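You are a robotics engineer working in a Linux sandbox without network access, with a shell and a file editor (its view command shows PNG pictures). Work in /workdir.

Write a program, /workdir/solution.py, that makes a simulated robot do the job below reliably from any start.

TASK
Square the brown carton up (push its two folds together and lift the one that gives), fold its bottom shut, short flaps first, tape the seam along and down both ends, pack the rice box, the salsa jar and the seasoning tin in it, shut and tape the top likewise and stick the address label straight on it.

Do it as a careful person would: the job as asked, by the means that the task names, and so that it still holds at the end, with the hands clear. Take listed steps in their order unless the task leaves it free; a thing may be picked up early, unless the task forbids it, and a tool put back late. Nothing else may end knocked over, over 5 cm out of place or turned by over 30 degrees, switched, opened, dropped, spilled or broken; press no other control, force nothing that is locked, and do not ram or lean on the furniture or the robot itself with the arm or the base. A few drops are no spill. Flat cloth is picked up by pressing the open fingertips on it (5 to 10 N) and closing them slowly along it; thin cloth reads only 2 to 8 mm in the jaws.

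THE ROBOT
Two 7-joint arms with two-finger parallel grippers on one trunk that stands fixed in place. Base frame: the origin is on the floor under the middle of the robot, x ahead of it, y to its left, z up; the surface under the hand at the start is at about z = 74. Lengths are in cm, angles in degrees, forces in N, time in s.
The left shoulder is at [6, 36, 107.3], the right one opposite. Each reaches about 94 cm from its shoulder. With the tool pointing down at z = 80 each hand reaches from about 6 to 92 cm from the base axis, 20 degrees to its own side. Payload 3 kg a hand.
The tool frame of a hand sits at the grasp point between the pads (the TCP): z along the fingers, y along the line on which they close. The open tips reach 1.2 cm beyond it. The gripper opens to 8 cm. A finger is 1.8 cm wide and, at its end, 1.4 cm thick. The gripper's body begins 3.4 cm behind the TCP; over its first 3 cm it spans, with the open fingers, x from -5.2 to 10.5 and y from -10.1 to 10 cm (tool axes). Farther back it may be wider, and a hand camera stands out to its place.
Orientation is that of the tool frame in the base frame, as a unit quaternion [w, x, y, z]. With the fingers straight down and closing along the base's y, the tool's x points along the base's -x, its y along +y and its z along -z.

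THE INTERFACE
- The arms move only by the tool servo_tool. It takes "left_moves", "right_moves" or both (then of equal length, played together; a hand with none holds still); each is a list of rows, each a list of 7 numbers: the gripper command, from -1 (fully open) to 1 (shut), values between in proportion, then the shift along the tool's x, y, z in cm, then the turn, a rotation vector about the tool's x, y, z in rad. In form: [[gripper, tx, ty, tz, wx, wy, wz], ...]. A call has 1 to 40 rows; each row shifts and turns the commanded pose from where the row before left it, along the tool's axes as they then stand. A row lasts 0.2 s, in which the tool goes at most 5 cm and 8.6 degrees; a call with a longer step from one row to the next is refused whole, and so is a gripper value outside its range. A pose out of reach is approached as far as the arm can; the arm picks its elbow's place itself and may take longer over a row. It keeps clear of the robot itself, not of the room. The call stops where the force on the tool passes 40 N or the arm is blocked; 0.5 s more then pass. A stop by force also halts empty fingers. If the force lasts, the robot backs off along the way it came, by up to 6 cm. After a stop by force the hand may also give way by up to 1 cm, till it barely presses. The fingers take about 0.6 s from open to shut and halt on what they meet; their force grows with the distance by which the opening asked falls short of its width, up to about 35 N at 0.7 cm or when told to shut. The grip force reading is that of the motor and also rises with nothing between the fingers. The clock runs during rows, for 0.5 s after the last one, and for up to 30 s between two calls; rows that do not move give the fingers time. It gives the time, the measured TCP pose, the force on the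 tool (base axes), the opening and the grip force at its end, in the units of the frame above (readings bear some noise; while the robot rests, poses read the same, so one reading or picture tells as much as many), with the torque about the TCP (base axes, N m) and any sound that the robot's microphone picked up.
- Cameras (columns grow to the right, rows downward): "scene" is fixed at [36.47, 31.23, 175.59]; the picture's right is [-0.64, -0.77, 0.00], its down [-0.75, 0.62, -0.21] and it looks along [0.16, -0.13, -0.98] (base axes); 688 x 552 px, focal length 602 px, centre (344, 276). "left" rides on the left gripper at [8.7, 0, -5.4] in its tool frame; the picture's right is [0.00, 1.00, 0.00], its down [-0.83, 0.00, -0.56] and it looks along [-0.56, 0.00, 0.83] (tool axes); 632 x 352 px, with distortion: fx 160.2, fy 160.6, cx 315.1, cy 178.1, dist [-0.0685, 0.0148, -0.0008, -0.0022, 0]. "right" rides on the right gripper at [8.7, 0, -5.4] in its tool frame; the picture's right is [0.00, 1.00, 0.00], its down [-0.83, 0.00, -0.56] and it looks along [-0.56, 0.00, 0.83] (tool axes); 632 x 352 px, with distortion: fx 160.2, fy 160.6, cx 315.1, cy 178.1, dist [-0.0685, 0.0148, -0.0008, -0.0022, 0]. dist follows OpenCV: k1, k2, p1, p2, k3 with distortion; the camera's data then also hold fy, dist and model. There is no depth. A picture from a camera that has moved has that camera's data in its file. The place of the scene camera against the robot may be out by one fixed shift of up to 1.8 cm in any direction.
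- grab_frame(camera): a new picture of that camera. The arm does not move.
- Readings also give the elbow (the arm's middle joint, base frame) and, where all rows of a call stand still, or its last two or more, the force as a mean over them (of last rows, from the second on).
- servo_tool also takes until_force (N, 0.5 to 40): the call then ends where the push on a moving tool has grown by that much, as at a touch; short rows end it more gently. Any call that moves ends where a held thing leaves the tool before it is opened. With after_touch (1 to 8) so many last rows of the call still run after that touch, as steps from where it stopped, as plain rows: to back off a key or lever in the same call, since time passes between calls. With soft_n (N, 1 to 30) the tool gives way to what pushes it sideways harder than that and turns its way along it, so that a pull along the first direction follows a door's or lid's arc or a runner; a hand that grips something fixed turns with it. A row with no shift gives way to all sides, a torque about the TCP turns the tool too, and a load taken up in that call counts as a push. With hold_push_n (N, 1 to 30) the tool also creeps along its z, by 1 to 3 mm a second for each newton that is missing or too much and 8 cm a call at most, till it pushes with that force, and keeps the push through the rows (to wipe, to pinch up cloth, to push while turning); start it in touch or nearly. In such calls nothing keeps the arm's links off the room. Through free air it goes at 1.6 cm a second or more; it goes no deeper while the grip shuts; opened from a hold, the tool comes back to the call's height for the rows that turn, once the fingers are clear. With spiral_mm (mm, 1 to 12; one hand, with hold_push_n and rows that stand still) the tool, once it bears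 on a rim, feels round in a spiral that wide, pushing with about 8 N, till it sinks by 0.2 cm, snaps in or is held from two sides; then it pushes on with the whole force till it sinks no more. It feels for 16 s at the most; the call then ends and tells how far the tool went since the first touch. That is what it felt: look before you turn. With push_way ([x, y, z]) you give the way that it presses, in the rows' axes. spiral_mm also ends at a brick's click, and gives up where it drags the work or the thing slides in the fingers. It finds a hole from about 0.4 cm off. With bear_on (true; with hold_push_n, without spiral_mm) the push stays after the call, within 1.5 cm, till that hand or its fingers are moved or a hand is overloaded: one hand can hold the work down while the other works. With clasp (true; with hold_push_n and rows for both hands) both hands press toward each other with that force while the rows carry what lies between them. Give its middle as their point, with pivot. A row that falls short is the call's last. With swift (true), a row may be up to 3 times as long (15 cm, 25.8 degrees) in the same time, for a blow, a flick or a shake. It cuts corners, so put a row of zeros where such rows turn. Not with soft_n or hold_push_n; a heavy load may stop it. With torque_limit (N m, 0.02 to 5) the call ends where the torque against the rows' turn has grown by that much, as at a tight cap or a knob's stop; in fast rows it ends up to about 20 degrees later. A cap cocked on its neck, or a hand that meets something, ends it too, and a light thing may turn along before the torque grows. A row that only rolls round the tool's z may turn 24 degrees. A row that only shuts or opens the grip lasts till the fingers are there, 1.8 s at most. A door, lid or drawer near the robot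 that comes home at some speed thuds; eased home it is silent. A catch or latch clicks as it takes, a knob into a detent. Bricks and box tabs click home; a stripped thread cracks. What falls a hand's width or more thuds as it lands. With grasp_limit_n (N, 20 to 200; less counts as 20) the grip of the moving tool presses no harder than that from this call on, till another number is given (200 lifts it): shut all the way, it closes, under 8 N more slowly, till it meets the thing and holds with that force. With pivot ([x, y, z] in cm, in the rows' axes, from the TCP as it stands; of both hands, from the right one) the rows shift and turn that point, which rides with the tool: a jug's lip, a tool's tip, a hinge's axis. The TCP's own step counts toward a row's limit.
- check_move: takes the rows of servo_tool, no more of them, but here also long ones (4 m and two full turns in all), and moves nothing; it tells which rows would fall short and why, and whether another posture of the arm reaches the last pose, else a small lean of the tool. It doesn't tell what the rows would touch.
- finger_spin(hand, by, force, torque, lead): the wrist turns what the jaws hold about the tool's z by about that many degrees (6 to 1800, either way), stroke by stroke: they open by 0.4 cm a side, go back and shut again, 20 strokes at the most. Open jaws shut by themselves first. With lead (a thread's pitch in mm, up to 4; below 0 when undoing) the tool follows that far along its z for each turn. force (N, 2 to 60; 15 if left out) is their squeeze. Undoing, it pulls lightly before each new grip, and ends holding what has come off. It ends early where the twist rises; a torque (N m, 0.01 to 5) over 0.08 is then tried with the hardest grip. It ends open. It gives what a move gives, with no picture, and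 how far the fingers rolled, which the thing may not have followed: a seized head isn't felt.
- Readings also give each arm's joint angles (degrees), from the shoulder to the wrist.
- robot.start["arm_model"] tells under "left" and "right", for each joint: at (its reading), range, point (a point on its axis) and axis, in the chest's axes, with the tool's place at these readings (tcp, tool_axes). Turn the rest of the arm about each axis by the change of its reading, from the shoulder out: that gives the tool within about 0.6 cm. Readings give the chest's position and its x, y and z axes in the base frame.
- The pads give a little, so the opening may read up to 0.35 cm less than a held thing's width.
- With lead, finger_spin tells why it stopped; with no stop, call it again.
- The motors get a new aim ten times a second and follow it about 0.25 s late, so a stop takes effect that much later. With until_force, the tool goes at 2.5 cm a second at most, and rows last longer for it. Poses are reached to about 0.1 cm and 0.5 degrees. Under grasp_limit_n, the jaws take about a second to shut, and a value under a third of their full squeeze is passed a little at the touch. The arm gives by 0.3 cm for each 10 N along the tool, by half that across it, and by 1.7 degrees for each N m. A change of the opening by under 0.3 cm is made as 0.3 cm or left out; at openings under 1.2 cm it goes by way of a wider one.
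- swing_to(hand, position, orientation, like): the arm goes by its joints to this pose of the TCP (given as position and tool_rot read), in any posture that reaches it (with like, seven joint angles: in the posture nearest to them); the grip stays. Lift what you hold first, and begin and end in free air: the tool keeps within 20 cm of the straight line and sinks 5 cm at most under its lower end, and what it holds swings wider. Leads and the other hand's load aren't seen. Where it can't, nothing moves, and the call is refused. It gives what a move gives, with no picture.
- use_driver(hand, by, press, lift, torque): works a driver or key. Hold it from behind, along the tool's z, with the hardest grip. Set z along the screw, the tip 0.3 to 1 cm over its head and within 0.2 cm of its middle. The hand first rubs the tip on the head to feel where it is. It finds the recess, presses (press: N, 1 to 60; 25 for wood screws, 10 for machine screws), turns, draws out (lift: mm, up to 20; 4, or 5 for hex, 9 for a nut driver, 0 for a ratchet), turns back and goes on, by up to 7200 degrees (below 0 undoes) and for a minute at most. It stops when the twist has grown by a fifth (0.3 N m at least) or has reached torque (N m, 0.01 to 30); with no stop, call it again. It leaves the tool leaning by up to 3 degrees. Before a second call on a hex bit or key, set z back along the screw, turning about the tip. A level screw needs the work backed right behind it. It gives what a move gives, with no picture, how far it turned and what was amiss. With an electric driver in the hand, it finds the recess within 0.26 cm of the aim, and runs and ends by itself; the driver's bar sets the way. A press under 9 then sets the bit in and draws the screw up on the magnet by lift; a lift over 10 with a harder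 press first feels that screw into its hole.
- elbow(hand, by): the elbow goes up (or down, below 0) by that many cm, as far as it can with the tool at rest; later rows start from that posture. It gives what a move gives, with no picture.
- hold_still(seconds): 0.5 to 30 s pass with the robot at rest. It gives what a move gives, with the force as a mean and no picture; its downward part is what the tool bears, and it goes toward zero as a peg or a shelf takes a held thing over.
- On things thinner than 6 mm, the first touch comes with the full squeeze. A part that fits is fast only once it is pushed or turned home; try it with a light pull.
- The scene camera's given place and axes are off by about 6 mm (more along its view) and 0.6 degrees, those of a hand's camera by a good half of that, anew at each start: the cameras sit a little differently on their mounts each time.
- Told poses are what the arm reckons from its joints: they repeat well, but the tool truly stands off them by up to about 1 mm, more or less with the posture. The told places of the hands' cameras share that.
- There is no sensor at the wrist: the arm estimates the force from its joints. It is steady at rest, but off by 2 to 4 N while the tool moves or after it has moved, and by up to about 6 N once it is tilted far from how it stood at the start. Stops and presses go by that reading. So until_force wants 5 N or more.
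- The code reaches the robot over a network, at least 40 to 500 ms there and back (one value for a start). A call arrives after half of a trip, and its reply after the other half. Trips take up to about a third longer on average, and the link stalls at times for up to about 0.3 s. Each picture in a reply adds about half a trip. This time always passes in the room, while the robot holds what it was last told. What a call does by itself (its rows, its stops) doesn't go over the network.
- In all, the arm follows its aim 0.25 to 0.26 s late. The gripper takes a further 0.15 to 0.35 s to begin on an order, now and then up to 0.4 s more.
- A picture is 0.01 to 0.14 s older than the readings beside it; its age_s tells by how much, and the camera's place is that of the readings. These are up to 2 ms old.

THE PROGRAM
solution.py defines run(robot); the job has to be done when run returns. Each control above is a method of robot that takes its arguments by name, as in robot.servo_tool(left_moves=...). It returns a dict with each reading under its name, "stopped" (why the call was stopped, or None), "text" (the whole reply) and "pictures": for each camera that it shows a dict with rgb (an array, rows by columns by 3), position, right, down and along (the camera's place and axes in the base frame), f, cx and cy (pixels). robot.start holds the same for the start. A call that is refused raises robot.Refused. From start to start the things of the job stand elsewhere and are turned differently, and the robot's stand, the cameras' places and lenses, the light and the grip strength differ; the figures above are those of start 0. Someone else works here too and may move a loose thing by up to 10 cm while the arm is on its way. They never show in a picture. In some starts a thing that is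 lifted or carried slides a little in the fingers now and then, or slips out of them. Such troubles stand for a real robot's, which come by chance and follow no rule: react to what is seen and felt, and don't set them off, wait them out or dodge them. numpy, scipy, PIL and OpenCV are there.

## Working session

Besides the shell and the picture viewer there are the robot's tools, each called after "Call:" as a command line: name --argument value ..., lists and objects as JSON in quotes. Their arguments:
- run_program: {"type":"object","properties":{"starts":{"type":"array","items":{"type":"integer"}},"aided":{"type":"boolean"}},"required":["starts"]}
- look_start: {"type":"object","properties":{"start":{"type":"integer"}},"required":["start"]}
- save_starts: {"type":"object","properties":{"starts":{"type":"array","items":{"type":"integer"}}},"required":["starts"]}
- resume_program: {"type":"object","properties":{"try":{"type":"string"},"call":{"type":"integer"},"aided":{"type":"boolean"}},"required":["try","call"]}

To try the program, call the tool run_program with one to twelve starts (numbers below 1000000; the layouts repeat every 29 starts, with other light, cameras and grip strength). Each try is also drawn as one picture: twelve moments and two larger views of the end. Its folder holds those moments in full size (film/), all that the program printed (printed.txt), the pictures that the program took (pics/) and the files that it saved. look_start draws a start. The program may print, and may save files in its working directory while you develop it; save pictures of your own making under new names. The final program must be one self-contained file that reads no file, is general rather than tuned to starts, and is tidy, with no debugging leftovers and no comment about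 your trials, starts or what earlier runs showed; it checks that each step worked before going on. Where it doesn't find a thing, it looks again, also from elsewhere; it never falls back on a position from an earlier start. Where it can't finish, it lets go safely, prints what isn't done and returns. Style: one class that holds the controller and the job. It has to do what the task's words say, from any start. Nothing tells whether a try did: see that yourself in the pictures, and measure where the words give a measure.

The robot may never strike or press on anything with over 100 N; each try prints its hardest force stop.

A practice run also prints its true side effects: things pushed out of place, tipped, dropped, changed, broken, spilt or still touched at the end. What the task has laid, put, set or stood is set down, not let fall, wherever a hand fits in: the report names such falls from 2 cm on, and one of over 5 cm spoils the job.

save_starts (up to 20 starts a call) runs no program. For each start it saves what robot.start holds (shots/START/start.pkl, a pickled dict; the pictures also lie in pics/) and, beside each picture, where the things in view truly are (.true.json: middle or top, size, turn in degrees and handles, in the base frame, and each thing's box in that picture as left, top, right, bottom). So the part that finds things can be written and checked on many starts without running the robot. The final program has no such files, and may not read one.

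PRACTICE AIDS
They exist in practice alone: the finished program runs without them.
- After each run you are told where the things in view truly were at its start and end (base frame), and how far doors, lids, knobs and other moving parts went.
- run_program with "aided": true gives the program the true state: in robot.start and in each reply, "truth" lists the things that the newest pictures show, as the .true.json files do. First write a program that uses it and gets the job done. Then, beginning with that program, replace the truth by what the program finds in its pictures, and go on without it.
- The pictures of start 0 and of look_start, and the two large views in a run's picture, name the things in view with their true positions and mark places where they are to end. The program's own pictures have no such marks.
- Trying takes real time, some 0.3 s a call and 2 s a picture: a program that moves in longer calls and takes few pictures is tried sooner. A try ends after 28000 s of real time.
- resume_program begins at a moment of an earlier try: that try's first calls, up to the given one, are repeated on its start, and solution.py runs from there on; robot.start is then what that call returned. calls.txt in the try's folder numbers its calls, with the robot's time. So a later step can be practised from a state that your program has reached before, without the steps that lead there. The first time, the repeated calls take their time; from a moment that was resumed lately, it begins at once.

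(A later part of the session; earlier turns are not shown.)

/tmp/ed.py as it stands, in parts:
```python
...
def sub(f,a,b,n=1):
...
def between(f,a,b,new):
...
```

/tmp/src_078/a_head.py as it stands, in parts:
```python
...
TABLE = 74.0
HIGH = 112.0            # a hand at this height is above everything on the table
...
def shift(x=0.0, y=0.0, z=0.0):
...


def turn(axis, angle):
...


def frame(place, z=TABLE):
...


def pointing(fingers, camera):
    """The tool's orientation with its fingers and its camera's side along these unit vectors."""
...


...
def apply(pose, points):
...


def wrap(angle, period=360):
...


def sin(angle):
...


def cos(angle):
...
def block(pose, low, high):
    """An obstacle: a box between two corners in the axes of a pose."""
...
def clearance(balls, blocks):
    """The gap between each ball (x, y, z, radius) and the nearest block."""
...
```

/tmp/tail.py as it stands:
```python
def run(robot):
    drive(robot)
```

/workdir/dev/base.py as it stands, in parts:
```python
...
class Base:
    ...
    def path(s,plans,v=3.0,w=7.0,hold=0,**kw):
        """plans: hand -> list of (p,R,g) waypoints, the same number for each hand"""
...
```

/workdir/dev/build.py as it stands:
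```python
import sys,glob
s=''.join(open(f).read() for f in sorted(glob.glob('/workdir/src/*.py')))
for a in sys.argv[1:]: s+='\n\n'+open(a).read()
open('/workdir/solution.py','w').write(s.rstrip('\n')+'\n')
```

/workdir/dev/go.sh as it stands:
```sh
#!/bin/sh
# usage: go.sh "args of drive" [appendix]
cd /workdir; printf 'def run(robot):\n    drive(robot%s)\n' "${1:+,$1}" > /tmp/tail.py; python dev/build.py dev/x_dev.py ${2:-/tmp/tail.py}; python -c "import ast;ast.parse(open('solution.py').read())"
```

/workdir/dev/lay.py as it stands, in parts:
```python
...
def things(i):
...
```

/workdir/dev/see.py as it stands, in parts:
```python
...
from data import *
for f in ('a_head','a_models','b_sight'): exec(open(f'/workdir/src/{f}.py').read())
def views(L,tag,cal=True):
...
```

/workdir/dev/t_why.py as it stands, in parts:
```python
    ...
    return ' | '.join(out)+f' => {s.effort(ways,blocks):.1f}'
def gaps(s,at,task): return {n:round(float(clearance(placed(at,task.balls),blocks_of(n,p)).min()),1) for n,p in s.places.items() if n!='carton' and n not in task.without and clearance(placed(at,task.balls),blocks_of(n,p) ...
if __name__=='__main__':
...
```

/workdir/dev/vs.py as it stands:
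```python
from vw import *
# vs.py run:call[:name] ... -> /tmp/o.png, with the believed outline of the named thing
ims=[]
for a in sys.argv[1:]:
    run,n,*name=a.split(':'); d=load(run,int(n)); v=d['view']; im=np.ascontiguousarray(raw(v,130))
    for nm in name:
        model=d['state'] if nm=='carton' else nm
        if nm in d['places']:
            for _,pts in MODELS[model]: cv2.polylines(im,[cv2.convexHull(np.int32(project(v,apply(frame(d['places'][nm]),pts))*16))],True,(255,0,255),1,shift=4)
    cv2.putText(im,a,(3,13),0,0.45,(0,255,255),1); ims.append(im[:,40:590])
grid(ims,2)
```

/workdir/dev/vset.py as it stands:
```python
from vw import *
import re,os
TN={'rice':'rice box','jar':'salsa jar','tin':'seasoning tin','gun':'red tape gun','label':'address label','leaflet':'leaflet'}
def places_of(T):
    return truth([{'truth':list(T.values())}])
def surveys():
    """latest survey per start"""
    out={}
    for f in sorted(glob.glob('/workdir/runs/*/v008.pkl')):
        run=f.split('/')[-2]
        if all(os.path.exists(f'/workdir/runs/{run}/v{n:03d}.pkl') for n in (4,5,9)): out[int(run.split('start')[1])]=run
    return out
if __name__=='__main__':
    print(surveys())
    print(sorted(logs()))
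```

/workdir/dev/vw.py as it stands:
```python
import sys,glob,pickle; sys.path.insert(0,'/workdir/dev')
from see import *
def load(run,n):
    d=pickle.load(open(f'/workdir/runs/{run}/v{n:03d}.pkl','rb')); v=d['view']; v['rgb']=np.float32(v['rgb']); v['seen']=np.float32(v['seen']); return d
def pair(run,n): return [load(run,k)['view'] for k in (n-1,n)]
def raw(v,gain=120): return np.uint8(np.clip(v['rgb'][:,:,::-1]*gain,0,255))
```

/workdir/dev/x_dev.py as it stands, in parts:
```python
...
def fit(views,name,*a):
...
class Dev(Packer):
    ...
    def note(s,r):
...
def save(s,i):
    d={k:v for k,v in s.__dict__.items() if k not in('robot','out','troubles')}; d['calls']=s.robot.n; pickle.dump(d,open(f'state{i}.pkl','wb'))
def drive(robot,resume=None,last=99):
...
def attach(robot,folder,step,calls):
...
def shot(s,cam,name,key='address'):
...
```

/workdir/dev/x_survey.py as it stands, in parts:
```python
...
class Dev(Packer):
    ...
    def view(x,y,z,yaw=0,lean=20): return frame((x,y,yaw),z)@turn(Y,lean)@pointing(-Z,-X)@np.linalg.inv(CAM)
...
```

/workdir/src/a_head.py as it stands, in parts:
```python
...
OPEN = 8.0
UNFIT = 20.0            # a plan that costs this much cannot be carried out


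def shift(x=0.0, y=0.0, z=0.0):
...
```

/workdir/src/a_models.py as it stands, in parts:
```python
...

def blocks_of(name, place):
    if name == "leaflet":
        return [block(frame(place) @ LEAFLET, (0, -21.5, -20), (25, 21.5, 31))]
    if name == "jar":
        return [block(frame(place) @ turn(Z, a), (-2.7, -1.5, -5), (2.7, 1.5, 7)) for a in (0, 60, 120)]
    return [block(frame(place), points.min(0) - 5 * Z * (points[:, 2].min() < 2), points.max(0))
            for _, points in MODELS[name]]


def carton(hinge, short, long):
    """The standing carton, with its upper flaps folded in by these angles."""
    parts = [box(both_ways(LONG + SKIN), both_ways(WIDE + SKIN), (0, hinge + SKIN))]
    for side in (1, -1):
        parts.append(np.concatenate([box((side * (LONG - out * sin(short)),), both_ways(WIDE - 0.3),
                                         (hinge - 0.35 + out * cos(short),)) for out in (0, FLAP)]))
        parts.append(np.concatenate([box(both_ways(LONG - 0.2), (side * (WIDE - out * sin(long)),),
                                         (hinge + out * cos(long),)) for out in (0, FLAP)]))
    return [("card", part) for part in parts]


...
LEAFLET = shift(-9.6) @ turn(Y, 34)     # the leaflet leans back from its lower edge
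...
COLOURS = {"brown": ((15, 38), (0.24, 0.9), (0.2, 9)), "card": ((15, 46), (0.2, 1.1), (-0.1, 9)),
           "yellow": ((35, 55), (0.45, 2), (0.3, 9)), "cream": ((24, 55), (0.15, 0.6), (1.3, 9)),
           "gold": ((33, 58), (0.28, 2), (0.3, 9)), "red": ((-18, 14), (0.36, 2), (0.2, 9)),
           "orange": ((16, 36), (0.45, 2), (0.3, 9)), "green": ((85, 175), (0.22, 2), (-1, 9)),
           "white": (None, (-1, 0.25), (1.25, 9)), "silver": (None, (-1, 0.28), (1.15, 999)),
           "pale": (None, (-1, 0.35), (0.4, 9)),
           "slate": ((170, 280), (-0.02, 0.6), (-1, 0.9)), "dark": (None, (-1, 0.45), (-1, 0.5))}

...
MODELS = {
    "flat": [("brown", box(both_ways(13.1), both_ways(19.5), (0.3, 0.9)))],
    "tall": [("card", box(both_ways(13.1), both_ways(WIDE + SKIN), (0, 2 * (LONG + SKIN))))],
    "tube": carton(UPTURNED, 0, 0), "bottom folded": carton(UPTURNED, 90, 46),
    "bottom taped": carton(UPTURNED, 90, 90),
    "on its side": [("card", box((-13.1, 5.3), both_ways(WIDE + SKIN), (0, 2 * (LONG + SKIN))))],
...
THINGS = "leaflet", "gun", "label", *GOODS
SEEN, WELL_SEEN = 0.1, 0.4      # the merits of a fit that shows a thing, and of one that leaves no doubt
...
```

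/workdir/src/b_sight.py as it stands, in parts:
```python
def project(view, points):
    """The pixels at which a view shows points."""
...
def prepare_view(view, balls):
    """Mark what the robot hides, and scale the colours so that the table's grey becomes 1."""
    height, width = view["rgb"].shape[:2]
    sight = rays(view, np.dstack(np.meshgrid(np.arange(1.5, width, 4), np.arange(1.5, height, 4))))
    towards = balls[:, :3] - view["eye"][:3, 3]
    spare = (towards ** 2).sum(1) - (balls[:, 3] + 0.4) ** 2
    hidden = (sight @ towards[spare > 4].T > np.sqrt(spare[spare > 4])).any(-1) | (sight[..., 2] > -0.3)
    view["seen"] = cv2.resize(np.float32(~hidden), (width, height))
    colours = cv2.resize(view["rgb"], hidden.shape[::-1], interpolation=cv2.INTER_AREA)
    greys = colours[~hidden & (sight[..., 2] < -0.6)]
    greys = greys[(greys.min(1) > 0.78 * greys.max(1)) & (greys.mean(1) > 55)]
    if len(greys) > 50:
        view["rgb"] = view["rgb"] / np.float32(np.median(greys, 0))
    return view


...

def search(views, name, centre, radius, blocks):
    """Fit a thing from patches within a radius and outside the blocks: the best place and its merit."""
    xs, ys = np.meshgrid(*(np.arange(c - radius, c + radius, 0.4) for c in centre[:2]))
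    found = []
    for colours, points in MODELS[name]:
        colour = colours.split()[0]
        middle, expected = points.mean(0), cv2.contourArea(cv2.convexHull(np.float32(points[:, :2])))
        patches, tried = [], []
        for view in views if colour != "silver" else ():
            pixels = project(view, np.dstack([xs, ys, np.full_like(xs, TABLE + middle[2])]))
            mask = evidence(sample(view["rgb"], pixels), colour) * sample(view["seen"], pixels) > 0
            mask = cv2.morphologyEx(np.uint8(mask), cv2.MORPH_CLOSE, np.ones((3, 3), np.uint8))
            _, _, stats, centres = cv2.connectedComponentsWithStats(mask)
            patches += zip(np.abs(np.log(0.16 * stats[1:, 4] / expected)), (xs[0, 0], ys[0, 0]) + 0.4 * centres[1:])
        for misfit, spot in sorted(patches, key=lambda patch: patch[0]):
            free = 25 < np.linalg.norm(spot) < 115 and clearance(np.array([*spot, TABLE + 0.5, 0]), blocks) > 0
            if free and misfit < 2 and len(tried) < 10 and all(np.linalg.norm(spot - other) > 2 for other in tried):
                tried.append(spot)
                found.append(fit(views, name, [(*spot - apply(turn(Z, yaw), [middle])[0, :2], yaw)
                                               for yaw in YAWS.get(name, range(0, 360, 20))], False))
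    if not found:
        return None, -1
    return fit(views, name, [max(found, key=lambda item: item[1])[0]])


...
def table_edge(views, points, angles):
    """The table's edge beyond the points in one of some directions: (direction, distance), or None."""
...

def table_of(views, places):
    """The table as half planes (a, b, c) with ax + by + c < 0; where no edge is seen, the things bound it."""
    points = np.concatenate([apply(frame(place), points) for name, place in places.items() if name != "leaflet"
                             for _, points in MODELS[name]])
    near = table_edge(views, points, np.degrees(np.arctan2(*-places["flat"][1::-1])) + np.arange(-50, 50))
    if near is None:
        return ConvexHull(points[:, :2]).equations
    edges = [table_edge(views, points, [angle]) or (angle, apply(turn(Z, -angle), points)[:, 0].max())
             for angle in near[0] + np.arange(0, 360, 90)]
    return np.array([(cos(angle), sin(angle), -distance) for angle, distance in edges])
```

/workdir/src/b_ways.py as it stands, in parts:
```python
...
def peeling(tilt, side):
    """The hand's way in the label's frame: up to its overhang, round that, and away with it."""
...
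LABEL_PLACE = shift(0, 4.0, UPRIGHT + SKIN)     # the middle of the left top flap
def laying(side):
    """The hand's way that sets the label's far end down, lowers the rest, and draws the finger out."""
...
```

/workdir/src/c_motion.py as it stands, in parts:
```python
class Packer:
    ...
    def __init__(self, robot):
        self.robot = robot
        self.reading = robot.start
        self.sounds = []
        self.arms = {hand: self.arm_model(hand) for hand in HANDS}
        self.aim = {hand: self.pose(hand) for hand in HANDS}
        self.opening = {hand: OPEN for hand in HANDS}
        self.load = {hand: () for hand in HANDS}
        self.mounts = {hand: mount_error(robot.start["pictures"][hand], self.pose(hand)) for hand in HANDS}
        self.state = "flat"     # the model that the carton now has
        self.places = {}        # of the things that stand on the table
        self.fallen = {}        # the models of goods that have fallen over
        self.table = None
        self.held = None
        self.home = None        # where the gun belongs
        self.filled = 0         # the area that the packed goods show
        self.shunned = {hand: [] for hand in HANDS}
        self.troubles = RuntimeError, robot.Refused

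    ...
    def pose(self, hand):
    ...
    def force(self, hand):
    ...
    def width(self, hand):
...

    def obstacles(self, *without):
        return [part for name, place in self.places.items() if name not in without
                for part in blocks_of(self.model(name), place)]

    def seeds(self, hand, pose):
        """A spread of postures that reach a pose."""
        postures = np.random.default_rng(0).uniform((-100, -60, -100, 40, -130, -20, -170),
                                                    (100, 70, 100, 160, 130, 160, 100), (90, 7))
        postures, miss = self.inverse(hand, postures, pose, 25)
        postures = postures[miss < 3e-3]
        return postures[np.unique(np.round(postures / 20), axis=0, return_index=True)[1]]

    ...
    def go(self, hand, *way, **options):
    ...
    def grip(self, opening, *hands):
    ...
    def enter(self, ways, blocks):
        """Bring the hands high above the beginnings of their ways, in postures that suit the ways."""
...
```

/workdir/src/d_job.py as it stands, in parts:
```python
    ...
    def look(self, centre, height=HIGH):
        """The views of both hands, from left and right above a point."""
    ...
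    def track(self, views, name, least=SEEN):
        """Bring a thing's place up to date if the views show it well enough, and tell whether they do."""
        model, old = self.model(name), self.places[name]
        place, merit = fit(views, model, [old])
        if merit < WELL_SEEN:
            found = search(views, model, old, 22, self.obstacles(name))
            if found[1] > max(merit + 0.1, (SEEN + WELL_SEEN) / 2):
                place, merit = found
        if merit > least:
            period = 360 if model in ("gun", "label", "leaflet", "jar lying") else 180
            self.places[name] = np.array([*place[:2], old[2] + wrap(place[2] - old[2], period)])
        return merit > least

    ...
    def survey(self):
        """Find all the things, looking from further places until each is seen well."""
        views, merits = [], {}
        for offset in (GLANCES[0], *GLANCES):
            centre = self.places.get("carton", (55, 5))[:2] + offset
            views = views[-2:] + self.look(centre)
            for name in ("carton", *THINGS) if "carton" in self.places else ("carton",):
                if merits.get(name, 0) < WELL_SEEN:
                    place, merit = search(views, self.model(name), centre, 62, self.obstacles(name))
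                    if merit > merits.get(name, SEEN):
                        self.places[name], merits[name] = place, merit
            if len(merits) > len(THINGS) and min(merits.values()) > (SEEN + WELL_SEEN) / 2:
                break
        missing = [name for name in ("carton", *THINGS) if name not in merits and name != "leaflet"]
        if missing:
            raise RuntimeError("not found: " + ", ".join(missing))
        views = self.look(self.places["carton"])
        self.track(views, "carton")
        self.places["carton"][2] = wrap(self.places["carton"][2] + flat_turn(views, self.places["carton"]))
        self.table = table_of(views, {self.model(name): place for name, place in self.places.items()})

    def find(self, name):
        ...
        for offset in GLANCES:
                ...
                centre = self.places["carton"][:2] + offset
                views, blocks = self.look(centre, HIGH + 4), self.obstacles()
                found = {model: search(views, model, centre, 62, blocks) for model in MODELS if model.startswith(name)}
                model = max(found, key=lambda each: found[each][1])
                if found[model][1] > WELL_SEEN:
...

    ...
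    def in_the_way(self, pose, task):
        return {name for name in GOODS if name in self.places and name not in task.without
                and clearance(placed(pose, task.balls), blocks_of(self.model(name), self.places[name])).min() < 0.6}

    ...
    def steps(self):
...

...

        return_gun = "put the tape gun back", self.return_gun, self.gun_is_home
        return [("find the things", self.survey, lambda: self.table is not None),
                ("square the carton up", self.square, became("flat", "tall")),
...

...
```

View /tmp/m.png

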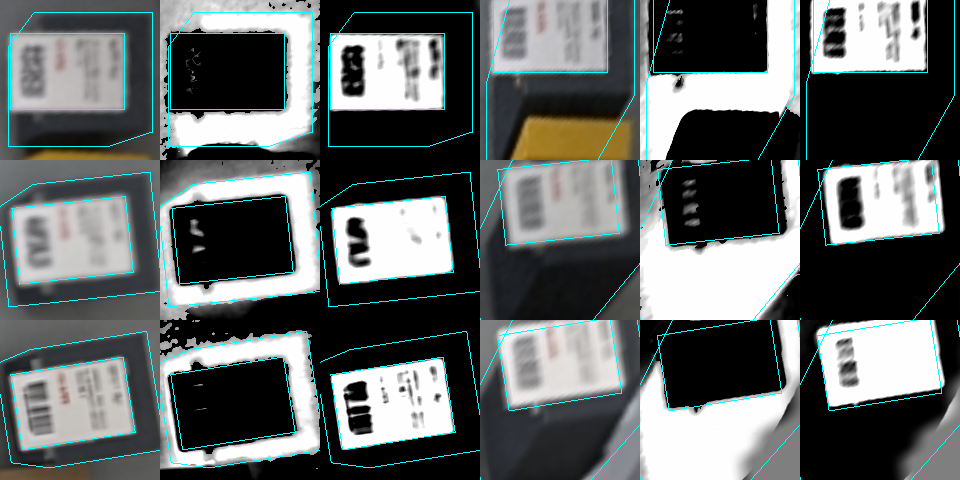

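```bash
cd /workdir; cp -r src /tmp/src_079; cat > /tmp/t.py <<'E'
import sys; sys.path.insert(0,'/workdir/dev')
from vset import *
import see
S=surveys(); D=[]
for s,run in S.items():
    P=places_of(load(run,9)['T'])
    if 'label' in P: D.append((s,P['label'],pair(run,9)))
for sat,val,w in ((-0.02,.9,'white'),(0.05,.85,'white'),(0.08,.85,'white'),(0.05,.75,'white'),(0.05,.8,'white pale')):
    COLOURS['slate']=((170,280),(sat,.6),(-1,val)); MODELS['label'][1]=(w,MODELS['label'][1][1]); R=[]
    for s,p0,V in D:
        p,m=fit(V,'label',[p0+(.5,-.5,3)]); R.append((m,np.hypot(*(p-p0)[:2]),abs(wrap(p[2]-p0[2]))))
    R=np.array(R); print(sat,val,w,np.percentile(R[:,0],[0,10,50]).round(2),np.percentile(R[:,1],[50,100]).round(2),np.percentile(R[:,2],[50,100]).round(2),fit(pair('079_start49',5),'label',[(27.9,55.37,-80.77)])[1].round(2),fit(pair('079_start49',5),'label',[(67,48,0)])[1].round(2))
E
dev/py /tmp/t.py; cat dev/ed.py
```

```text
-0.02 0.9 white [0.29 0.3  0.48] [0.2 0.4] [0.3  1.35] 0.55 0.25
0.05 0.85 white [0.36 0.4  0.49] [0.23 0.43] [0.39 1.39] 0.55 0.28
0.08 0.85 white [0.35 0.39 0.47] [0.25 0.46] [0.39 1.65] 0.55 0.29
0.05 0.75 white [0.38 0.44 0.52] [0.24 0.43] [0.22 1.35] 0.55 0.32
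0.05 0.8 white pale [0.39 0.44 0.53] [0.24 0.46] [0.74 2.56] 0.61 0.32
import re
def sub(f,a,b,n=1):
    s=open(f'/workdir/src/{f}.py').read(); assert s.count(a)>=1,(f,a[:60]); assert n==0 or s.count(a)==n,(f,a[:60],s.count(a)); open(f'/workdir/src/{f}.py','w').write(s.replace(a,b))
def between(f,a,b,new):
    s=open(f'/workdir/src/{f}.py').read(); i=s.index(a); j=s.index(b,i+len(a)) if b else len(s); open(f'/workdir/src/{f}.py','w').write(s[:i]+new+s[j:])
```

```bash
cd /workdir; cat > /tmp/e.py <<'E'
from ed import *
sub('a_models','"slate": ((170, 280), (-0.02, 0.6), (-1, 0.9))','"slate": ((170, 280), (0.05, 0.6), (-1, 0.75))')
sub('b_sight','(greys.mean(1) > 55)]','(greys.mean(1) > 0.7 * np.median(greys))]')
between('b_sight','def search(','    xs, ys = np.meshgrid(*(np.arange(c - radius','''def without(view, things):
    """A view in which some things, given as {model: place}, are hidden."""
    seen = view["seen"].copy()
    for name, place in things.items():
        for _, points in MODELS[name]:
            cv2.fillConvexPoly(seen, cv2.convexHull(np.int32(project(view, apply(frame(place), points)))), 0)
    return dict(view, seen=seen)


def search(views, name, centre, radius, others, edge):
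    """Fit a thing from patches within a radius, beyond an edge and clear of others: the best place and its merit."""
    views, blocks = [without(view, others) for view in views], blocks_of(others)
''')
sub('b_sight','free = 25 < np.linalg.norm(spot) < 115 and clearance(np.array([*spot, TABLE + 0.5, 0]), blocks) > 0',
 'free = edge @ (*spot, 1) < 3 and np.linalg.norm(spot) < 115 and clearance(np.array([*spot, TABLE + 0.5, 0]), blocks) > 0')
between('b_sight','def table_of(',None,'''def table_of(views, things):
    """The table as half planes, its near edge first; where no edge is seen, the things bound it."""
    points = np.concatenate([apply(frame(place), points) for name, place in things.items() if name != "leaflet"
                             for _, points in MODELS[name]])
    near = table_edge(views, points, np.degrees(np.arctan2(*-things["flat"][1::-1])) + np.arange(-50, 50))
    if near is None:
        return np.r_[AHEAD, ConvexHull(points[:, :2]).equations]
    edges = [table_edge(views, points, [angle]) or (angle, apply(turn(Z, -angle), points)[:, 0].max())
             for angle in near[0] + np.arange(0, 360, 90)]
    return np.array([(cos(angle), sin(angle), -distance) for angle, distance in edges])
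''')
sub('a_head','''UNFIT = 20.0            # a plan that costs this much cannot be carried out
''','''UNFIT = 20.0            # a plan that costs this much cannot be carried out
AHEAD = np.array([(-1, 0, 20)])     # a half plane (a, b, c) holds the points with ax + by + c < 0
''')
between('a_models','def blocks_of(','def carton(','''def blocks_of(things):
    """The obstacles that some things are, given as {model: place}."""
    blocks = []
    for name, place in things.items():
        if name == "leaflet":
            blocks += [block(frame(place) @ LEAFLET, (0, -21.5, -20), (25, 21.5, 31))]
        elif name == "jar":
            blocks += [block(frame(place) @ turn(Z, a), (-2.7, -1.5, -5), (2.7, 1.5, 7)) for a in (0, 60, 120)]
        else:
            blocks += [block(frame(place), points.min(0) - 5 * Z * (points[:, 2].min() < 2), points.max(0))
                       for _, points in MODELS[name]]
    return blocks


''')
sub('c_motion','self.table = None\n','self.table = AHEAD\n')
between('c_motion','    def obstacles(','    def seeds(','''    def others(self, *names):
        """The models and places of all things but the named ones."""
        return {self.model(name): place for name, place in self.places.items() if name not in names}

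    def obstacles(self, *names):
        return blocks_of(self.others(*names))

''')
sub('d_job','search(views, model, old, 22, self.obstacles(name))','search(views, model, old, 22, self.others(name), self.table[0])')
sub('d_job','''search(views, self.model(name), centre, 62, self.obstacles(name))
                    if merit > merits.get(name, SEEN):
                        self.places[name], merits[name] = place, merit
''','''search(views, self.model(name), centre, 62, self.others(name), self.table[0])
                    if merit > merits.get(name, SEEN):
                        self.places[name], merits[name] = place, merit
                        if name == "carton":
                            self.table = table_of(views, {"flat": place})[:1]
''')
sub('d_job','table_of(views, {self.model(name): place for name, place in self.places.items()})','table_of(views, self.others())')
sub('d_job','''                views, blocks = self.look(centre, HIGH + 4), self.obstacles()
                found = {model: search(views, model, centre, 62, blocks) for model in MODELS if model.startswith(name)}
''','''                views = self.look(centre, HIGH + 4)
                found = {model: search(views, model, centre, 62, self.others(), self.table[0])
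                         for model in MODELS if model.startswith(name)}
''')
sub('d_job','blocks_of(self.model(name), self.places[name])','blocks_of({self.model(name): self.places[name]})')
sub('d_job','lambda: self.table is not None','lambda: len(self.table) > 1')
E
dev/py /tmp/e.py; grep -n 'blocks_of' dev/*.py | cut -c1-60
cat > dev/t_survey.py <<'E'
from vset import *
import time
from multiprocessing import Pool
cv2.setNumThreads(1)
PER={'flat':180,'rice':180,'tin':180,'jar':1e-6}
S=surveys()
def job(s):
    run=S[s]; d=load(run,9); P={**{('flat' if k=='carton' else k):v for k,v in load(run,13 if os.path.exists(f'/workdir/runs/{run}/v013.pkl') else 9)['places'].items()},**places_of(d['T'])}; V=pair(run,5)+pair(run,9); o={}
    places={'flat':P['flat']}
    e1=table_of(V[:2],places)[0]; e2=table_of(V[2:],P)[0]; o['edge']=[np.degrees(np.arctan2(*e1[1::-1]))%360,np.degrees(np.arctan2(*e2[1::-1]))%360,e1@(*P['flat'][:2],1),e2@(*P['flat'][:2],1)]
    for k in (sys.argv[1:] or THINGS):
        t=time.time(); p,m=search(V,k,P['flat'],62,places,e1); t=time.time()-t
        mt=fit(V,k,[P[k]])[1] if k in P else 0
        if p is None: o[k]=[9,9,9,m,mt,t]; continue
        places[k]=p
        e=p-P[k] if k in P else p*0; e[2]=wrap(e[2],PER.get(k,360)); o[k]=[*e,m,mt,t]
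    return o
R=dict(zip(S,Pool(2).map(job,S)))
print('edge',[(s,np.round(r['edge']).tolist()) for s,r in R.items() if abs(r['edge'][0]-r['edge'][1])>2.5 or abs(r['edge'][2]-r['edge'][3])>1.5])
for k in (sys.argv[1:] or THINGS):
    A=np.array([r[k] for r in R.values()]); bad=[(s,np.round(r[k][:5],2).tolist()) for s,r in R.items() if (np.hypot(*r[k][:2])>.9 or abs(r[k][2])>6) and k!='leaflet']
    print(f'{k:8} mad',np.median(np.abs(A[:,:3]),0),'merit',np.sort(A[:,3])[:6],np.median(A[:,3]).round(2),'t %.1f'%A[:,5].max(),bad)
E
time dev/py dev/t_survey.py
```

```text
dev/t_survey.py:11:        blocks=[b for n,p in places.items
dev/t_why.py:14:def gaps(s,at,task): return {n:round(float(cmultiprocessing.pool.RemoteTraceback: 
"""
Traceback (most recent call last):
  File "/workdir/dev/t_survey.py", line 10, in job
    e1=table_of(V[:2],places)[0]; e2=table_of(V[2:],P)[0]; o['edge']=[np.degrees(np.arctan2(*e1[1::-1]))%360,np.degrees(np.arctan2(*e2[1::-1]))%360,e1@(*P['flat'][:2],1),e2@(*P['flat'][:2],1)]
                                     ~~~~~~~~^^^^^^^^^
  File "<string>", line 267, in table_of
KeyError: 'feeder'
"""

The above exception was the direct cause of the following exception:

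Traceback (most recent call last):
  File "/workdir/dev/t_survey.py", line 18, in <module>
    R=dict(zip(S,Pool(2).map(job,S)))
                 ~~~~~~~~~~~^^^^^^^
KeyError: 'feeder'

real	0m14.212s
user	0m27.287s
sys	0m0.227s
```

```bash
cd /workdir; W=230 dev/lg 079_start41 15 | head -24; echo; W=230 dev/lg 079_start45 15 | head -18
```

```text
[446 t868] STEP 15 lay the label on it
[446 t868] chose ['left', 45, 1] 0s
[450 t875] swing left [-93. -29. 85. 127. 69. 20. -136.] off 4.0
[453 t878] mv l [67.6 43.6 86.3] F[0.3 -1.9 0.8] w4.56
[454 t878] see label [75.9 44.9 9.1] 0.67 moved [0.1 -0.1 -0.3] err [0.09, -0.02] 0.1
[455 t880] mv l [71. 44.2 82.8] F[1.6 -0.2 -0.8] w4.56
[456 t882] >> stopped in row 1 (left hand): the force on the tool passed its limit at 40 N (the readings are from after the 
[456 t882] mv l [70.9 44.2 83.4] F[9.3 0.6 -1.8] w0.6
[456 t882] TROUBLE RuntimeError('stopped in row 1 (left hand): the force on the tool passed its limit at 40 N (the readings are from after the stop); the commanded pose ['stick_label', 'grip', 'move', 'move']
 l [70.9 44.2 83.4] F[9.3 0.6 -1.8] q[-128 -58 124 113 136 25 -182.] | r [36.2 -42 115.2] F[0.6 -2 0.7] q[-26 -48 11 147 8 80 -20.] gap 36.9 4 9
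[463 t890] see top taped [53.6 16.1 9.7] 0.92 moved [0. -0. 0.1] [52.1, 24.2, 79.2] yaw 9.0 tilt 90 baB90 baT90 baW92 frB90 frT90 leB90 leT90 leW88 riB90 riT90 riW88
[463 t890] stuck label [45. 26.9 6.7] -0.03 ([48.9, 31.1, 105.7], -25.0, 101, [99.9, 111.5]) [52.8, 20.2, 84.3]
[463 t890] NOT DONE
[463 t890] chose ['left', 45, 1] 0s
[464 t895] swing right [20. -52. -23. 147. -18. 83. 7.] off 2.0
[468 t900] swing left [-99. 32. 96. 126. -78. 27. -34.] off 1.0
[471 t904] mv l [67.7 43.5 86.3] F[1.6 -3.8 -1.4] w4.6
[472 t904] see label [75.9 44.9 9.1] -0.14 moved [0. 0. 0.] err [5.39, 5.18] 25.1
[472 t904] TROUBLE RuntimeError('the label is not where it was') ['stick_label']
 l [67.7 43.5 86.3] F[1.6 -3.8 -1.4] q[-72 52 62 122 -132 30 5.] | r [36 -42 115.] F[0.4 -1.4 -0.6] q[20 -52 -23 147 -18 83 7.] gap 71.2 33 26
[479 t913] see top taped [53.6 16.1 9.5] 0.91 moved [0. 0. -0.2] [52.1, 24.2, 79.2] yaw 9.0 tilt 90 baB90 baT90 baW92 frB90 frT90 leB90 leT90 leW88 riB90 riT90 riW88
[479 t913] stuck label [44.9 26.9 9.1] -0.04 ([68.3, 39.8, 74.0], -81.0, 180, [74.0, 74.1]) [52.8, 20.2, 84.3]
[479 t913] NOT DONE
[479 t913] chose ['left', 45, 1] 0s

[433 t886] STEP 15 lay the label on it
[433 t886] chose ['left', 45, -1] 0s
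[437 t895] swing left [-52. -40. 14. 158. 62. 38. 11.] off 1.0
[440 t898] mv l [41.1 59.1 86.4] F[0.1 0.5 2.4] w4.56
[441 t898] see label [49.3 59.9 3.6] 0.69 moved [-0.1 0.3 0.7] err [-0.04, 0.02] 0.6
[442 t901] mv l [44.7 59.3 82.8] F[0.2 0.5 0.7] w4.56
[443 t903] mv l [44.8 59.4 83.7] F[-0.8 -2.8 24.3] w0.1
[446 t913] swing left [-52. -62. 72. 143. 70. 34. 75.] off 1.0
[449 t917] mv l [54.9 18.6 96.2] F[2. 0.8 1.2] w0.02
[450 t923] mv l [51.3 18.1 87.2] F[2.6 0.8 2.] w0.02
[451 t924] mv l [51.3 18.1 87.6] F[1.5 -0.3 2.3] w1.44
[457 t935] see top taped [55.8 14.8 8.] 0.91 moved [-0.4 0.1 0.5] [54.3, 23.2, 79.2] yaw 8.0 tilt 90 baB90 baT90 baW92 frB90 frT90 leB90 leT90 leW88 riB90 riT90 riW88
[457 t935] stuck label [57.2 19.1 11.] -0.32 ([50.1, 38.1, 106.6], -173.0, 89, [100.4, 112.7]) [54.8, 19.2, 84.3]
[457 t935] NOT DONE
[457 t935] chose ['left', 45, -1] 0s
[462 t947] mv l [40.9 59.4 86.3] F[0.5 1.1 1.7] w4.6
[463 t947] see label [49.3 59.9 3.6] -0.05 moved [0. 0. 0.] err [11.26, -6.18] 44.6
[463 t947] TROUBLE RuntimeError('the label is not where it was') ['stick_label']
```

```bash
cd /workdir; sed -i "s/e2=table_of(V\[2:\],P)\[0\]/e2=table_of(V[2:],{k:v for k,v in P.items() if k in MODELS})[0]/" dev/t_survey.py; sed -i 's/blocks_of(n,p)/blocks_of({n:p})/g' dev/t_why.py; (dev/py dev/t_survey.py > /tmp/ts.txt 2>&1 &) ; for r in $(grep -l 'lay the label\|stick' runs/*/log.txt | cut -d/ -f2); do echo $r; grep -A14 'STEP.*\(lay the label\|stick\)' runs/$r/log.txt | grep 'mv\|stuck\|chose\|see label' | sed 's/  */ /g' | cut -c1-130 | head -8; done 2>&1 | tail -50
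```

```text
[491 t1021] see label [ 70.8 49.7 -21.4] 0.56 moved [0.3 0.4 1.2] err [0.02, 0.28] 0.6
[492 t1024] mv l [66.1 51.1 82.8] F[ 2.2 -0.1 -0.5] w4.56
[493 t1027] mv l [66.2 51.2 83.7] F[-0.6 -0.5 16.8] w0.19
[499 t1043] mv l [54.3 19.3 96.2] F[ 1.1 -1.6 -0.5] w0.04
[500 t1049] mv l [50.6 19. 87.1] F[ 1.7 -0.4 -0.5] w0.04
[501 t1051] mv l [50.6 19. 87.5] F[ 0.5 -1.1 -1.5] w1.44
077_start2
[491 t861] chose ['left', 45, 1] 0s
[498 t871] mv l [66.9 52.6 86.4] F[1.7 1.4 0.4] w4.55
[499 t871] see label [75.3 52.2 -6. ] 0.63 moved [0.2 0.5 0.6] err [0.05, 0.07] 0.0
[500 t873] mv l [70.5 52.2 82.8] F[-0.2 1.3 1.5] w4.55
[501 t875] mv l [70.5 52.3 83.7] F[ 1.4 5.2 16.4] w0.18
[507 t887] mv l [58.1 17. 96.1] F[ 0.9 -0.1 -1. ] w0.02
[508 t892] mv l [54.5 16.6 87.2] F[3.4 2.8 1. ] w0.02
[509 t894] mv l [54.5 16.6 87.5] F[ 1.7 1.6 -0.6] w1.42
077_start4
[433 t786] chose ['left', 45, 1] 0s
[440 t795] mv l [58.9 39.4 86.4] F[-0.5 2.6 0.5] w4.58
[441 t795] see label [66.4 43.3 27.1] 0.66 moved [0. 0.3 1.2] err [-0.24, -0.08] 1.1
[442 t797] mv l [62.1 41. 82.8] F[-0.2 1.4 3. ] w4.58
[443 t799] mv l [62. 40.9 83.2] F[-3.6 0.9 10.1] w0.41
[448 t810] mv l [55.8 9.1 96.1] F[-1.1 1.5 2.7] w0.03
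[449 t816] mv l [52.3 8.5 87.3] F[1.5 1.2 5.9] w0.04
[450 t817] mv l [52.1 8.5 87.5] F[0.2 1.6 1.8] w1.44
079_start30
[412 t844] chose ['left', 45, -1] 0s
[419 t855] mv l [53.7 53.3 86.3] F[ 1.6 -0.9 -1.4] w4.58
[420 t855] see label [61.8 52.5 -3.7] 0.65 moved [-0.1 0. 1.9] err [0.03, 0.01] 0.3
[421 t858] mv l [57.3 52.9 82.8] F[ 1.4 -1.1 0.4] w4.58
[422 t860] mv l [57.4 53. 83.7] F[-1.4 0.2 18.8] w0.13
[429 t875] mv l [52.1 18.8 96.2] F[1.7 0.4 0.6] w0.03
[430 t880] mv l [48.5 18.1 87.2] F[2.7 0.1 0.3] w0.03
[431 t882] mv l [48.5 18.1 87.5] F[ 2.1 -0.5 -0.7] w1.44
079_start41
[446 t868] chose ['left', 45, 1] 0s
[453 t878] mv l [67.6 43.6 86.3] F[ 0.3 -1.9 0.8] w4.56
[454 t878] see label [75.9 44.9 9.1] 0.67 moved [ 0.1 -0.1 -0.3] err [0.09, -0.02] 0.1
[455 t880] mv l [71. 44.2 82.8] F[ 1.6 -0.2 -0.8] w4.56
[456 t882] mv l [70.9 44.2 83.4] F[ 9.3 0.6 -1.8] w0.6
[463 t890] stuck label [45. 26.9 6.7] -0.03 ([48.9, 31.1, 105.7], -25.0, 101, [99.9, 111.5]) [52.8, 20.2, 84.3]
[463 t890] chose ['left', 45, 1] 0s
079_start45
[433 t886] chose ['left', 45, -1] 0s
[440 t898] mv l [41.1 59.1 86.4] F[0.1 0.5 2.4] w4.56
[441 t898] see label [49.3 59.9 3.6] 0.69 moved [-0.1 0.3 0.7] err [-0.04, 0.02] 0.6
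[442 t901] mv l [44.7 59.3 82.8] F[0.2 0.5 0.7] w4.56
[443 t903] mv l [44.8 59.4 83.7] F[-0.8 -2.8 24.3] w0.1
[449 t917] mv l [54.9 18.6 96.2] F[2. 0.8 1.2] w0.02
[450 t923] mv l [51.3 18.1 87.2] F[2.6 0.8 2. ] w0.02
[451 t924] mv l [51.3 18.1 87.6] F[ 1.5 -0.3 2.3] w1.44
```

```bash
cd /workdir; ls runs/079_start45 | grep '^v4[45]'; dev/py dev/vs.py 079_start45:441:label 079_start41:454:label 079_start45:456 079_start45:457
```

```text
v441.pkl
v456.pkl
v457.pkl
```

View /tmp/m.png

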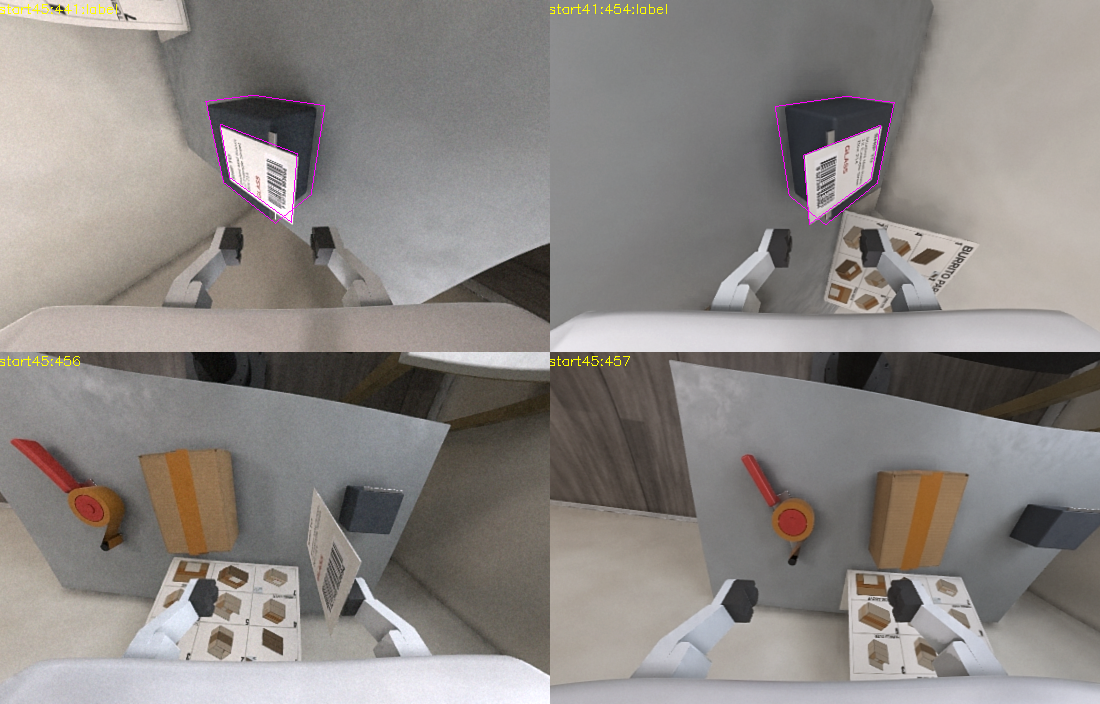

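```bash
cd /workdir; sleep 100; cat /tmp/ts.txt | cut -c1-400; python - <<'E'
s=open('/workdir/dev/x_dev.py').read()
s=s.replace("d['calls']=s.robot.n; pickle","d['calls']=s.robot.n; d['held']=None; pickle")
open('/workdir/dev/x_dev.py','w').write(s)
E
cat > /tmp/x.py <<'E'
def run(robot):
    s=attach(robot,'079_start45',15,442); h='left'; s.opening[h]=4.6
    L=frame((49.3,59.9,3.6)); s.places['label']=np.array((49.3,59.9,3.6))
    def tell(tag,F=L):
        s.note(s.robot.grab_frame(camera='left')); t=s.T['address label']; P=np.linalg.inv(F)
        print(tag,'tcp',(P@s.pose(h))[:3,3].round(2).tolist(),'F',s.force(h),'w',s.width(h),'label',apply(P,[t['centre']])[0].round(1).tolist(),t['tilt'],t['foot_top_z'],t['size'])
    s.QUIET=True
    way=L@peeling(45,-1); s.aim[h]=way[1]; tell('start')
    for o in (3.6,2.8,2,1.3,0):
        s.grip(o,h); tell(o)
    s.go(h,*way[2:],step=0.7); tell('peeled')
    C=frame(s.places['carton']); way=C@laying(-1); F=C@LABEL_PLACE
    s.enter({'right':[F@shift(0,-24,12)@turn(X,35)@pointing(-Z,Y)@turn(Z,0)]},s.obstacles()); s.go('right',F@shift(0,-17,6)@turn(X,45)@pointing(-Z,-Y))
    s.enter({h:way},s.obstacles('carton'))
    for i,p in enumerate(way):
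        if i==6: s.opening[h]=1.4
        s.go(h,p,step=0.5 if i else 3,rest=3); tell(i,F); shot(s,'right',f'r{i}','xxx')
E
sed -i "s/s.enter({'right':\[F@shift(0,-24,12)@turn(X,35)@pointing(-Z,Y)@turn(Z,0)\]},s.obstacles()); s.go('right',F@shift(0,-17,6)@turn(X,45)@pointing(-Z,-Y))/R=F@shift(0,-17,3)@turn(X,80)@pointing(-Z,Y); s.enter({'right':[R]},s.obstacles()); s.go('right',R)/" /tmp/x.py; dev/go.sh "" /tmp/x.py
```

```text
(no output)
```

Call:
resume_program --try "079_start45" --call 442 --aided true

```text
start 45: the program ran to its end; ended at 970 s after 47 calls; force stops 0; side effects: none; picture: runs/080_start45/film.png
truly, at the start (base frame, cm): brown carton middle [47.7, 20.5, 74.2], turned -71.0 degrees; rice box middle [40.8, 40.0, 77.6], turned 87.0 degrees; brown carton inside top [43.4, 19.0, 82.3], turned -71.0 degrees; salsa jar middle [34.3, -12.4, 77.5], turned -68.0 degrees; seasoning tin middle [51.6, 47.2, 77.7], turned 13.0 degrees; address label middle [49.3, 59.9, 81.5], turned -87.0 degrees; brown carton back bottom flap middle [44.2, 2.4, 75.1], turned to 0.0 degrees (shut 90.0, open 0.0); brown carton back wall middle [52.8, 5.3, 75.1], turned to 178.0 degrees (shut 90.0, open 0.0); brown carton back top flap middle [61.5, 8.3, 75.1], turned to 0.0 degrees (shut 90.0, open 0.0); label feeder middle [51.9, 60.0, 77.7], turned -87.0 degrees; brown carton front bottom flap middle [39.0, 17.5, 74.2], turned to 0.0 degrees (shut 90.0, open 0.0); red tape gun middle [58.2, -17.8, 76.9], turned 32.0 degrees; brown carton left wall middle [46.5, 23.8, 74.8], turned to 2.0 degrees (shut 90.0, open 0.0); brown carton left bottom flap middle [38.3, 20.9, 74.8], turned to 0.0 degrees (shut 90.0, open 0.0); brown carton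 left top flap middle [54.8, 26.6, 74.8], turned to 0.0 degrees (shut 90.0, open 0.0); brown carton front top flap middle [56.3, 23.4, 74.2], turned to 0.0 degrees (shut 90.0, open 0.0)
truly, at the end (base frame, cm): brown carton middle [54.7, 23.2, 79.2], turned 7.0 degrees; address label middle [55.2, 19.0, 84.5], turned -83.0 degrees; brown carton left top flap middle [48.5, 14.4, 83.9], turned to 89.9 degrees (shut 90.0, open 0.0); brown carton back wall middle [57.4, 7.1, 79.2], turned to 92.3 degrees (shut 90.0, open 0.0); brown carton back top flap middle [56.9, 11.1, 84.3], turned to 90.0 degrees (shut 90.0, open 0.0); brown carton front top flap middle [55.2, 19.2, 84.3], turned to 90.2 degrees (shut 90.0, open 0.0); brown carton left wall middle [44.5, 13.7, 79.2], turned to 87.7 degrees (shut 90.0, open 0.0); brown carton right top flap middle [63.6, 15.9, 83.9], turned to 89.9 degrees (shut 90.0, open 0.0); brown carton right wall middle [67.6, 16.6, 79.2], turned to 87.7 degrees (shut 90.0, open 0.0); red tape gun middle [58.0, -17.7, 76.9], turned 32.0 degrees; leaflet middle [85.8, 24.6, 87.3], turned -88.0 degrees
truly, parts that move: brown carton back bottom flap turns from 90 (shut) to 0 (open) degrees: 0 at the start, 0 to 90.3 on the way, 90 at the end; brown carton back wall turns from 90 (shut) to 0 (open) degrees: 178 at the start, 45 to 178 on the way, 92.3 at the end; brown carton back top flap turns from 90 (shut) to 0 (open) degrees: 0 at the start, -42.2 to 90.3 on the way, 90 at the end; brown carton front bottom flap turns from 90 (shut) to 0 (open) degrees: 0 at the start, 0 to 90.3 on the way, 90 at the end; brown carton left wall turns from 90 (shut) to 0 (open) degrees: 2 at the start, 2 to 135 on the way, 87.7 at the end; brown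 carton left bottom flap turns from 90 (shut) to 0 (open) degrees: 0 at the start, 0 to 163 on the way, 89.7 at the end; brown carton left top flap turns from 90 (shut) to 0 (open) degrees: 0 at the start, -82.6 to 94 on the way, 89.9 at the end; brown carton front top flap turns from 90 (shut) to 0 (open) degrees: 0 at the start, -42 to 90.3 on the way, 90.2 at the end
start tcp [-4.67, -0.28, 8.86] F [0.2 0.5 0.7] w 4.56 label [0.0, 0.0, 7.5] 0 [81.4, 81.6] [7.6, 11.4, 0.0]
3.6 tcp [-4.68, -0.27, 8.86] F [ 0.2 -0.1  1.4] w 3.56 label [0.0, 0.0, 7.5] 0 [81.4, 81.6] [7.6, 11.4, 0.0]
2.8 tcp [-4.7, -0.28, 8.87] F [-0.6 -0.5  0.9] w 2.76 label [0.0, 0.0, 7.7] 0 [81.5, 81.9] [7.6, 11.4, 0.0]
2 tcp [-4.83, -0.25, 8.87] F [-1.9  1.6  0.7] w 2.0 label [0.0, 0.0, 7.9] 0 [81.5, 82.3] [7.6, 11.4, 0.0]
1.3 tcp [-4.64, -0.24, 8.88] F [0.5 2.2 1.2] w 1.28 label [0.1, -0.0, 8.2] 0 [81.5, 82.8] [7.6, 11.4, 0.0]
0 tcp [-4.25, -0.23, 9.6] F [ 6.4  0.8 18.6] w 0.08 label [0.4, -0.0, 8.8] 0 [81.5, 84.1] [7.6, 11.4, 0.0]
peeled tcp [0.28, -0.3, 22.77] F [0.  1.2 0.2] w 0.04 label [3.2, -0.0, 18.7] 55 [88.2, 97.3] [7.6, 11.4, 0.0]
[460 t936]      swing left [  45.  -21.  -23.  143.  -66.   30. -191.] off 2.0
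0 tcp [-0.82, -0.01, 11.67] F [0.4 2.6 1.6] w 0.04 label [2.1, 0.4, 7.5] 55 [87.6, 96.7] [7.6, 11.4, 0.0]
r0
1 tcp [-0.79, 0.02, 8.74] F [0.4 1.5 2.4] w 0.04 label [2.1, 0.4, 4.7] 56 [84.6, 93.7] [7.6, 11.4, 0.0]
r1
2 tcp [-0.86, -0.06, 8.54] F [0.  1.6 2. ] w 0.04 label [2.1, 0.3, 4.5] 55 [84.5, 93.5] [7.6, 11.4, 0.0]
r2
3 tcp [-2.52, 0.0, 7.02] F [1.3 1.  3.2] w 0.04 label [1.3, 0.4, 3.7] 42 [84.4, 92.0] [7.6, 11.4, 0.0]
r3
4 tcp [-3.88, -0.02, 4.55] F [ 0.3 -0.7  3.3] w 0.04 label [0.6, 0.4, 2.5] 26 [84.4, 89.6] [7.6, 11.4, 0.0]
r4
5 tcp [-4.52, 0.01, 2.73] F [1.2 1.2 1.7] w 0.04 label [0.2, 0.3, 1.5] 8 [84.4, 87.7] [7.6, 11.4, 0.0]
r5
6 tcp [-4.51, 0.0, 3.1] F [-0.4  0.   0.8] w 1.44 label [-0.1, 0.3, 1.5] 21 [84.4, 87.6] [7.6, 11.4, 0.0]
r6
7 tcp [-7.41, -0.02, 3.28] F [1.4 1.9 0.7] w 1.44 label [-0.4, 0.4, -0.0] 0 [84.5, 84.5] [7.6, 11.4, 0.0]
r7
8 tcp [-8.43, -0.04, 7.67] F [0.1 0.  1.9] w 1.44 label [-0.4, 0.4, -0.0] 0 [84.5, 84.5] [7.6, 11.4, 0.0]
r8
```

```bash
cd /workdir; cat /tmp/ts.txt | cut -c1-400; python - <<'E'
from PIL import Image
ims=[Image.open(f'/workdir/runs/080_start45/r{i}.png').crop((216,40,416,200)).resize((400,320),Image.LANCZOS) for i in (1,3,4,5,6,7)]
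m=Image.new('RGB',(1200,640))
for i,im in enumerate(ims): m.paste(im,(i%3*400,i//3*320))
m.save('/tmp/m.png')
E
```

```text
edge [(8, [180.0, 180.0, -22.0, -14.0]), (44, [154.0, 134.0, -14.0, -17.0])]
leaflet  mad [0.05 0.02 0.14] merit [0.02 0.24 0.24 0.26 0.28 0.29] 0.37 t 6.2 []
gun      mad [0.09 0.08 0.28] merit [0.5  0.52 0.53 0.54 0.55 0.55] 0.59 t 6.4 []
label    mad [0.15 0.11 0.31] merit [0.35 0.38 0.42 0.42 0.43 0.44] 0.52 t 2.4 []
rice     mad [0.11 0.11 1.01] merit [0.5  0.5  0.54 0.59 0.6  0.6 ] 0.7 t 0.6 []
jar      mad [0.1  0.13 0.  ] merit [0.45 0.54 0.55 0.56 0.57 0.57] 0.62 t 0.7 [(44, [-0.37, -21.06, 0.0, 0.45, 0.67])]
tin      mad [0.14 0.12 0.92] merit [0.52 0.56 0.56 0.57 0.6  0.6 ] 0.65 t 0.6 [(22, [-0.93, -0.96, -87.73, 0.56, 0.64]), (15, [-1.35, 0.63, -79.61, 0.63, 0.56]), (44, [-1.3, 0.26, -64.61, 0.62, 0.58])]
```

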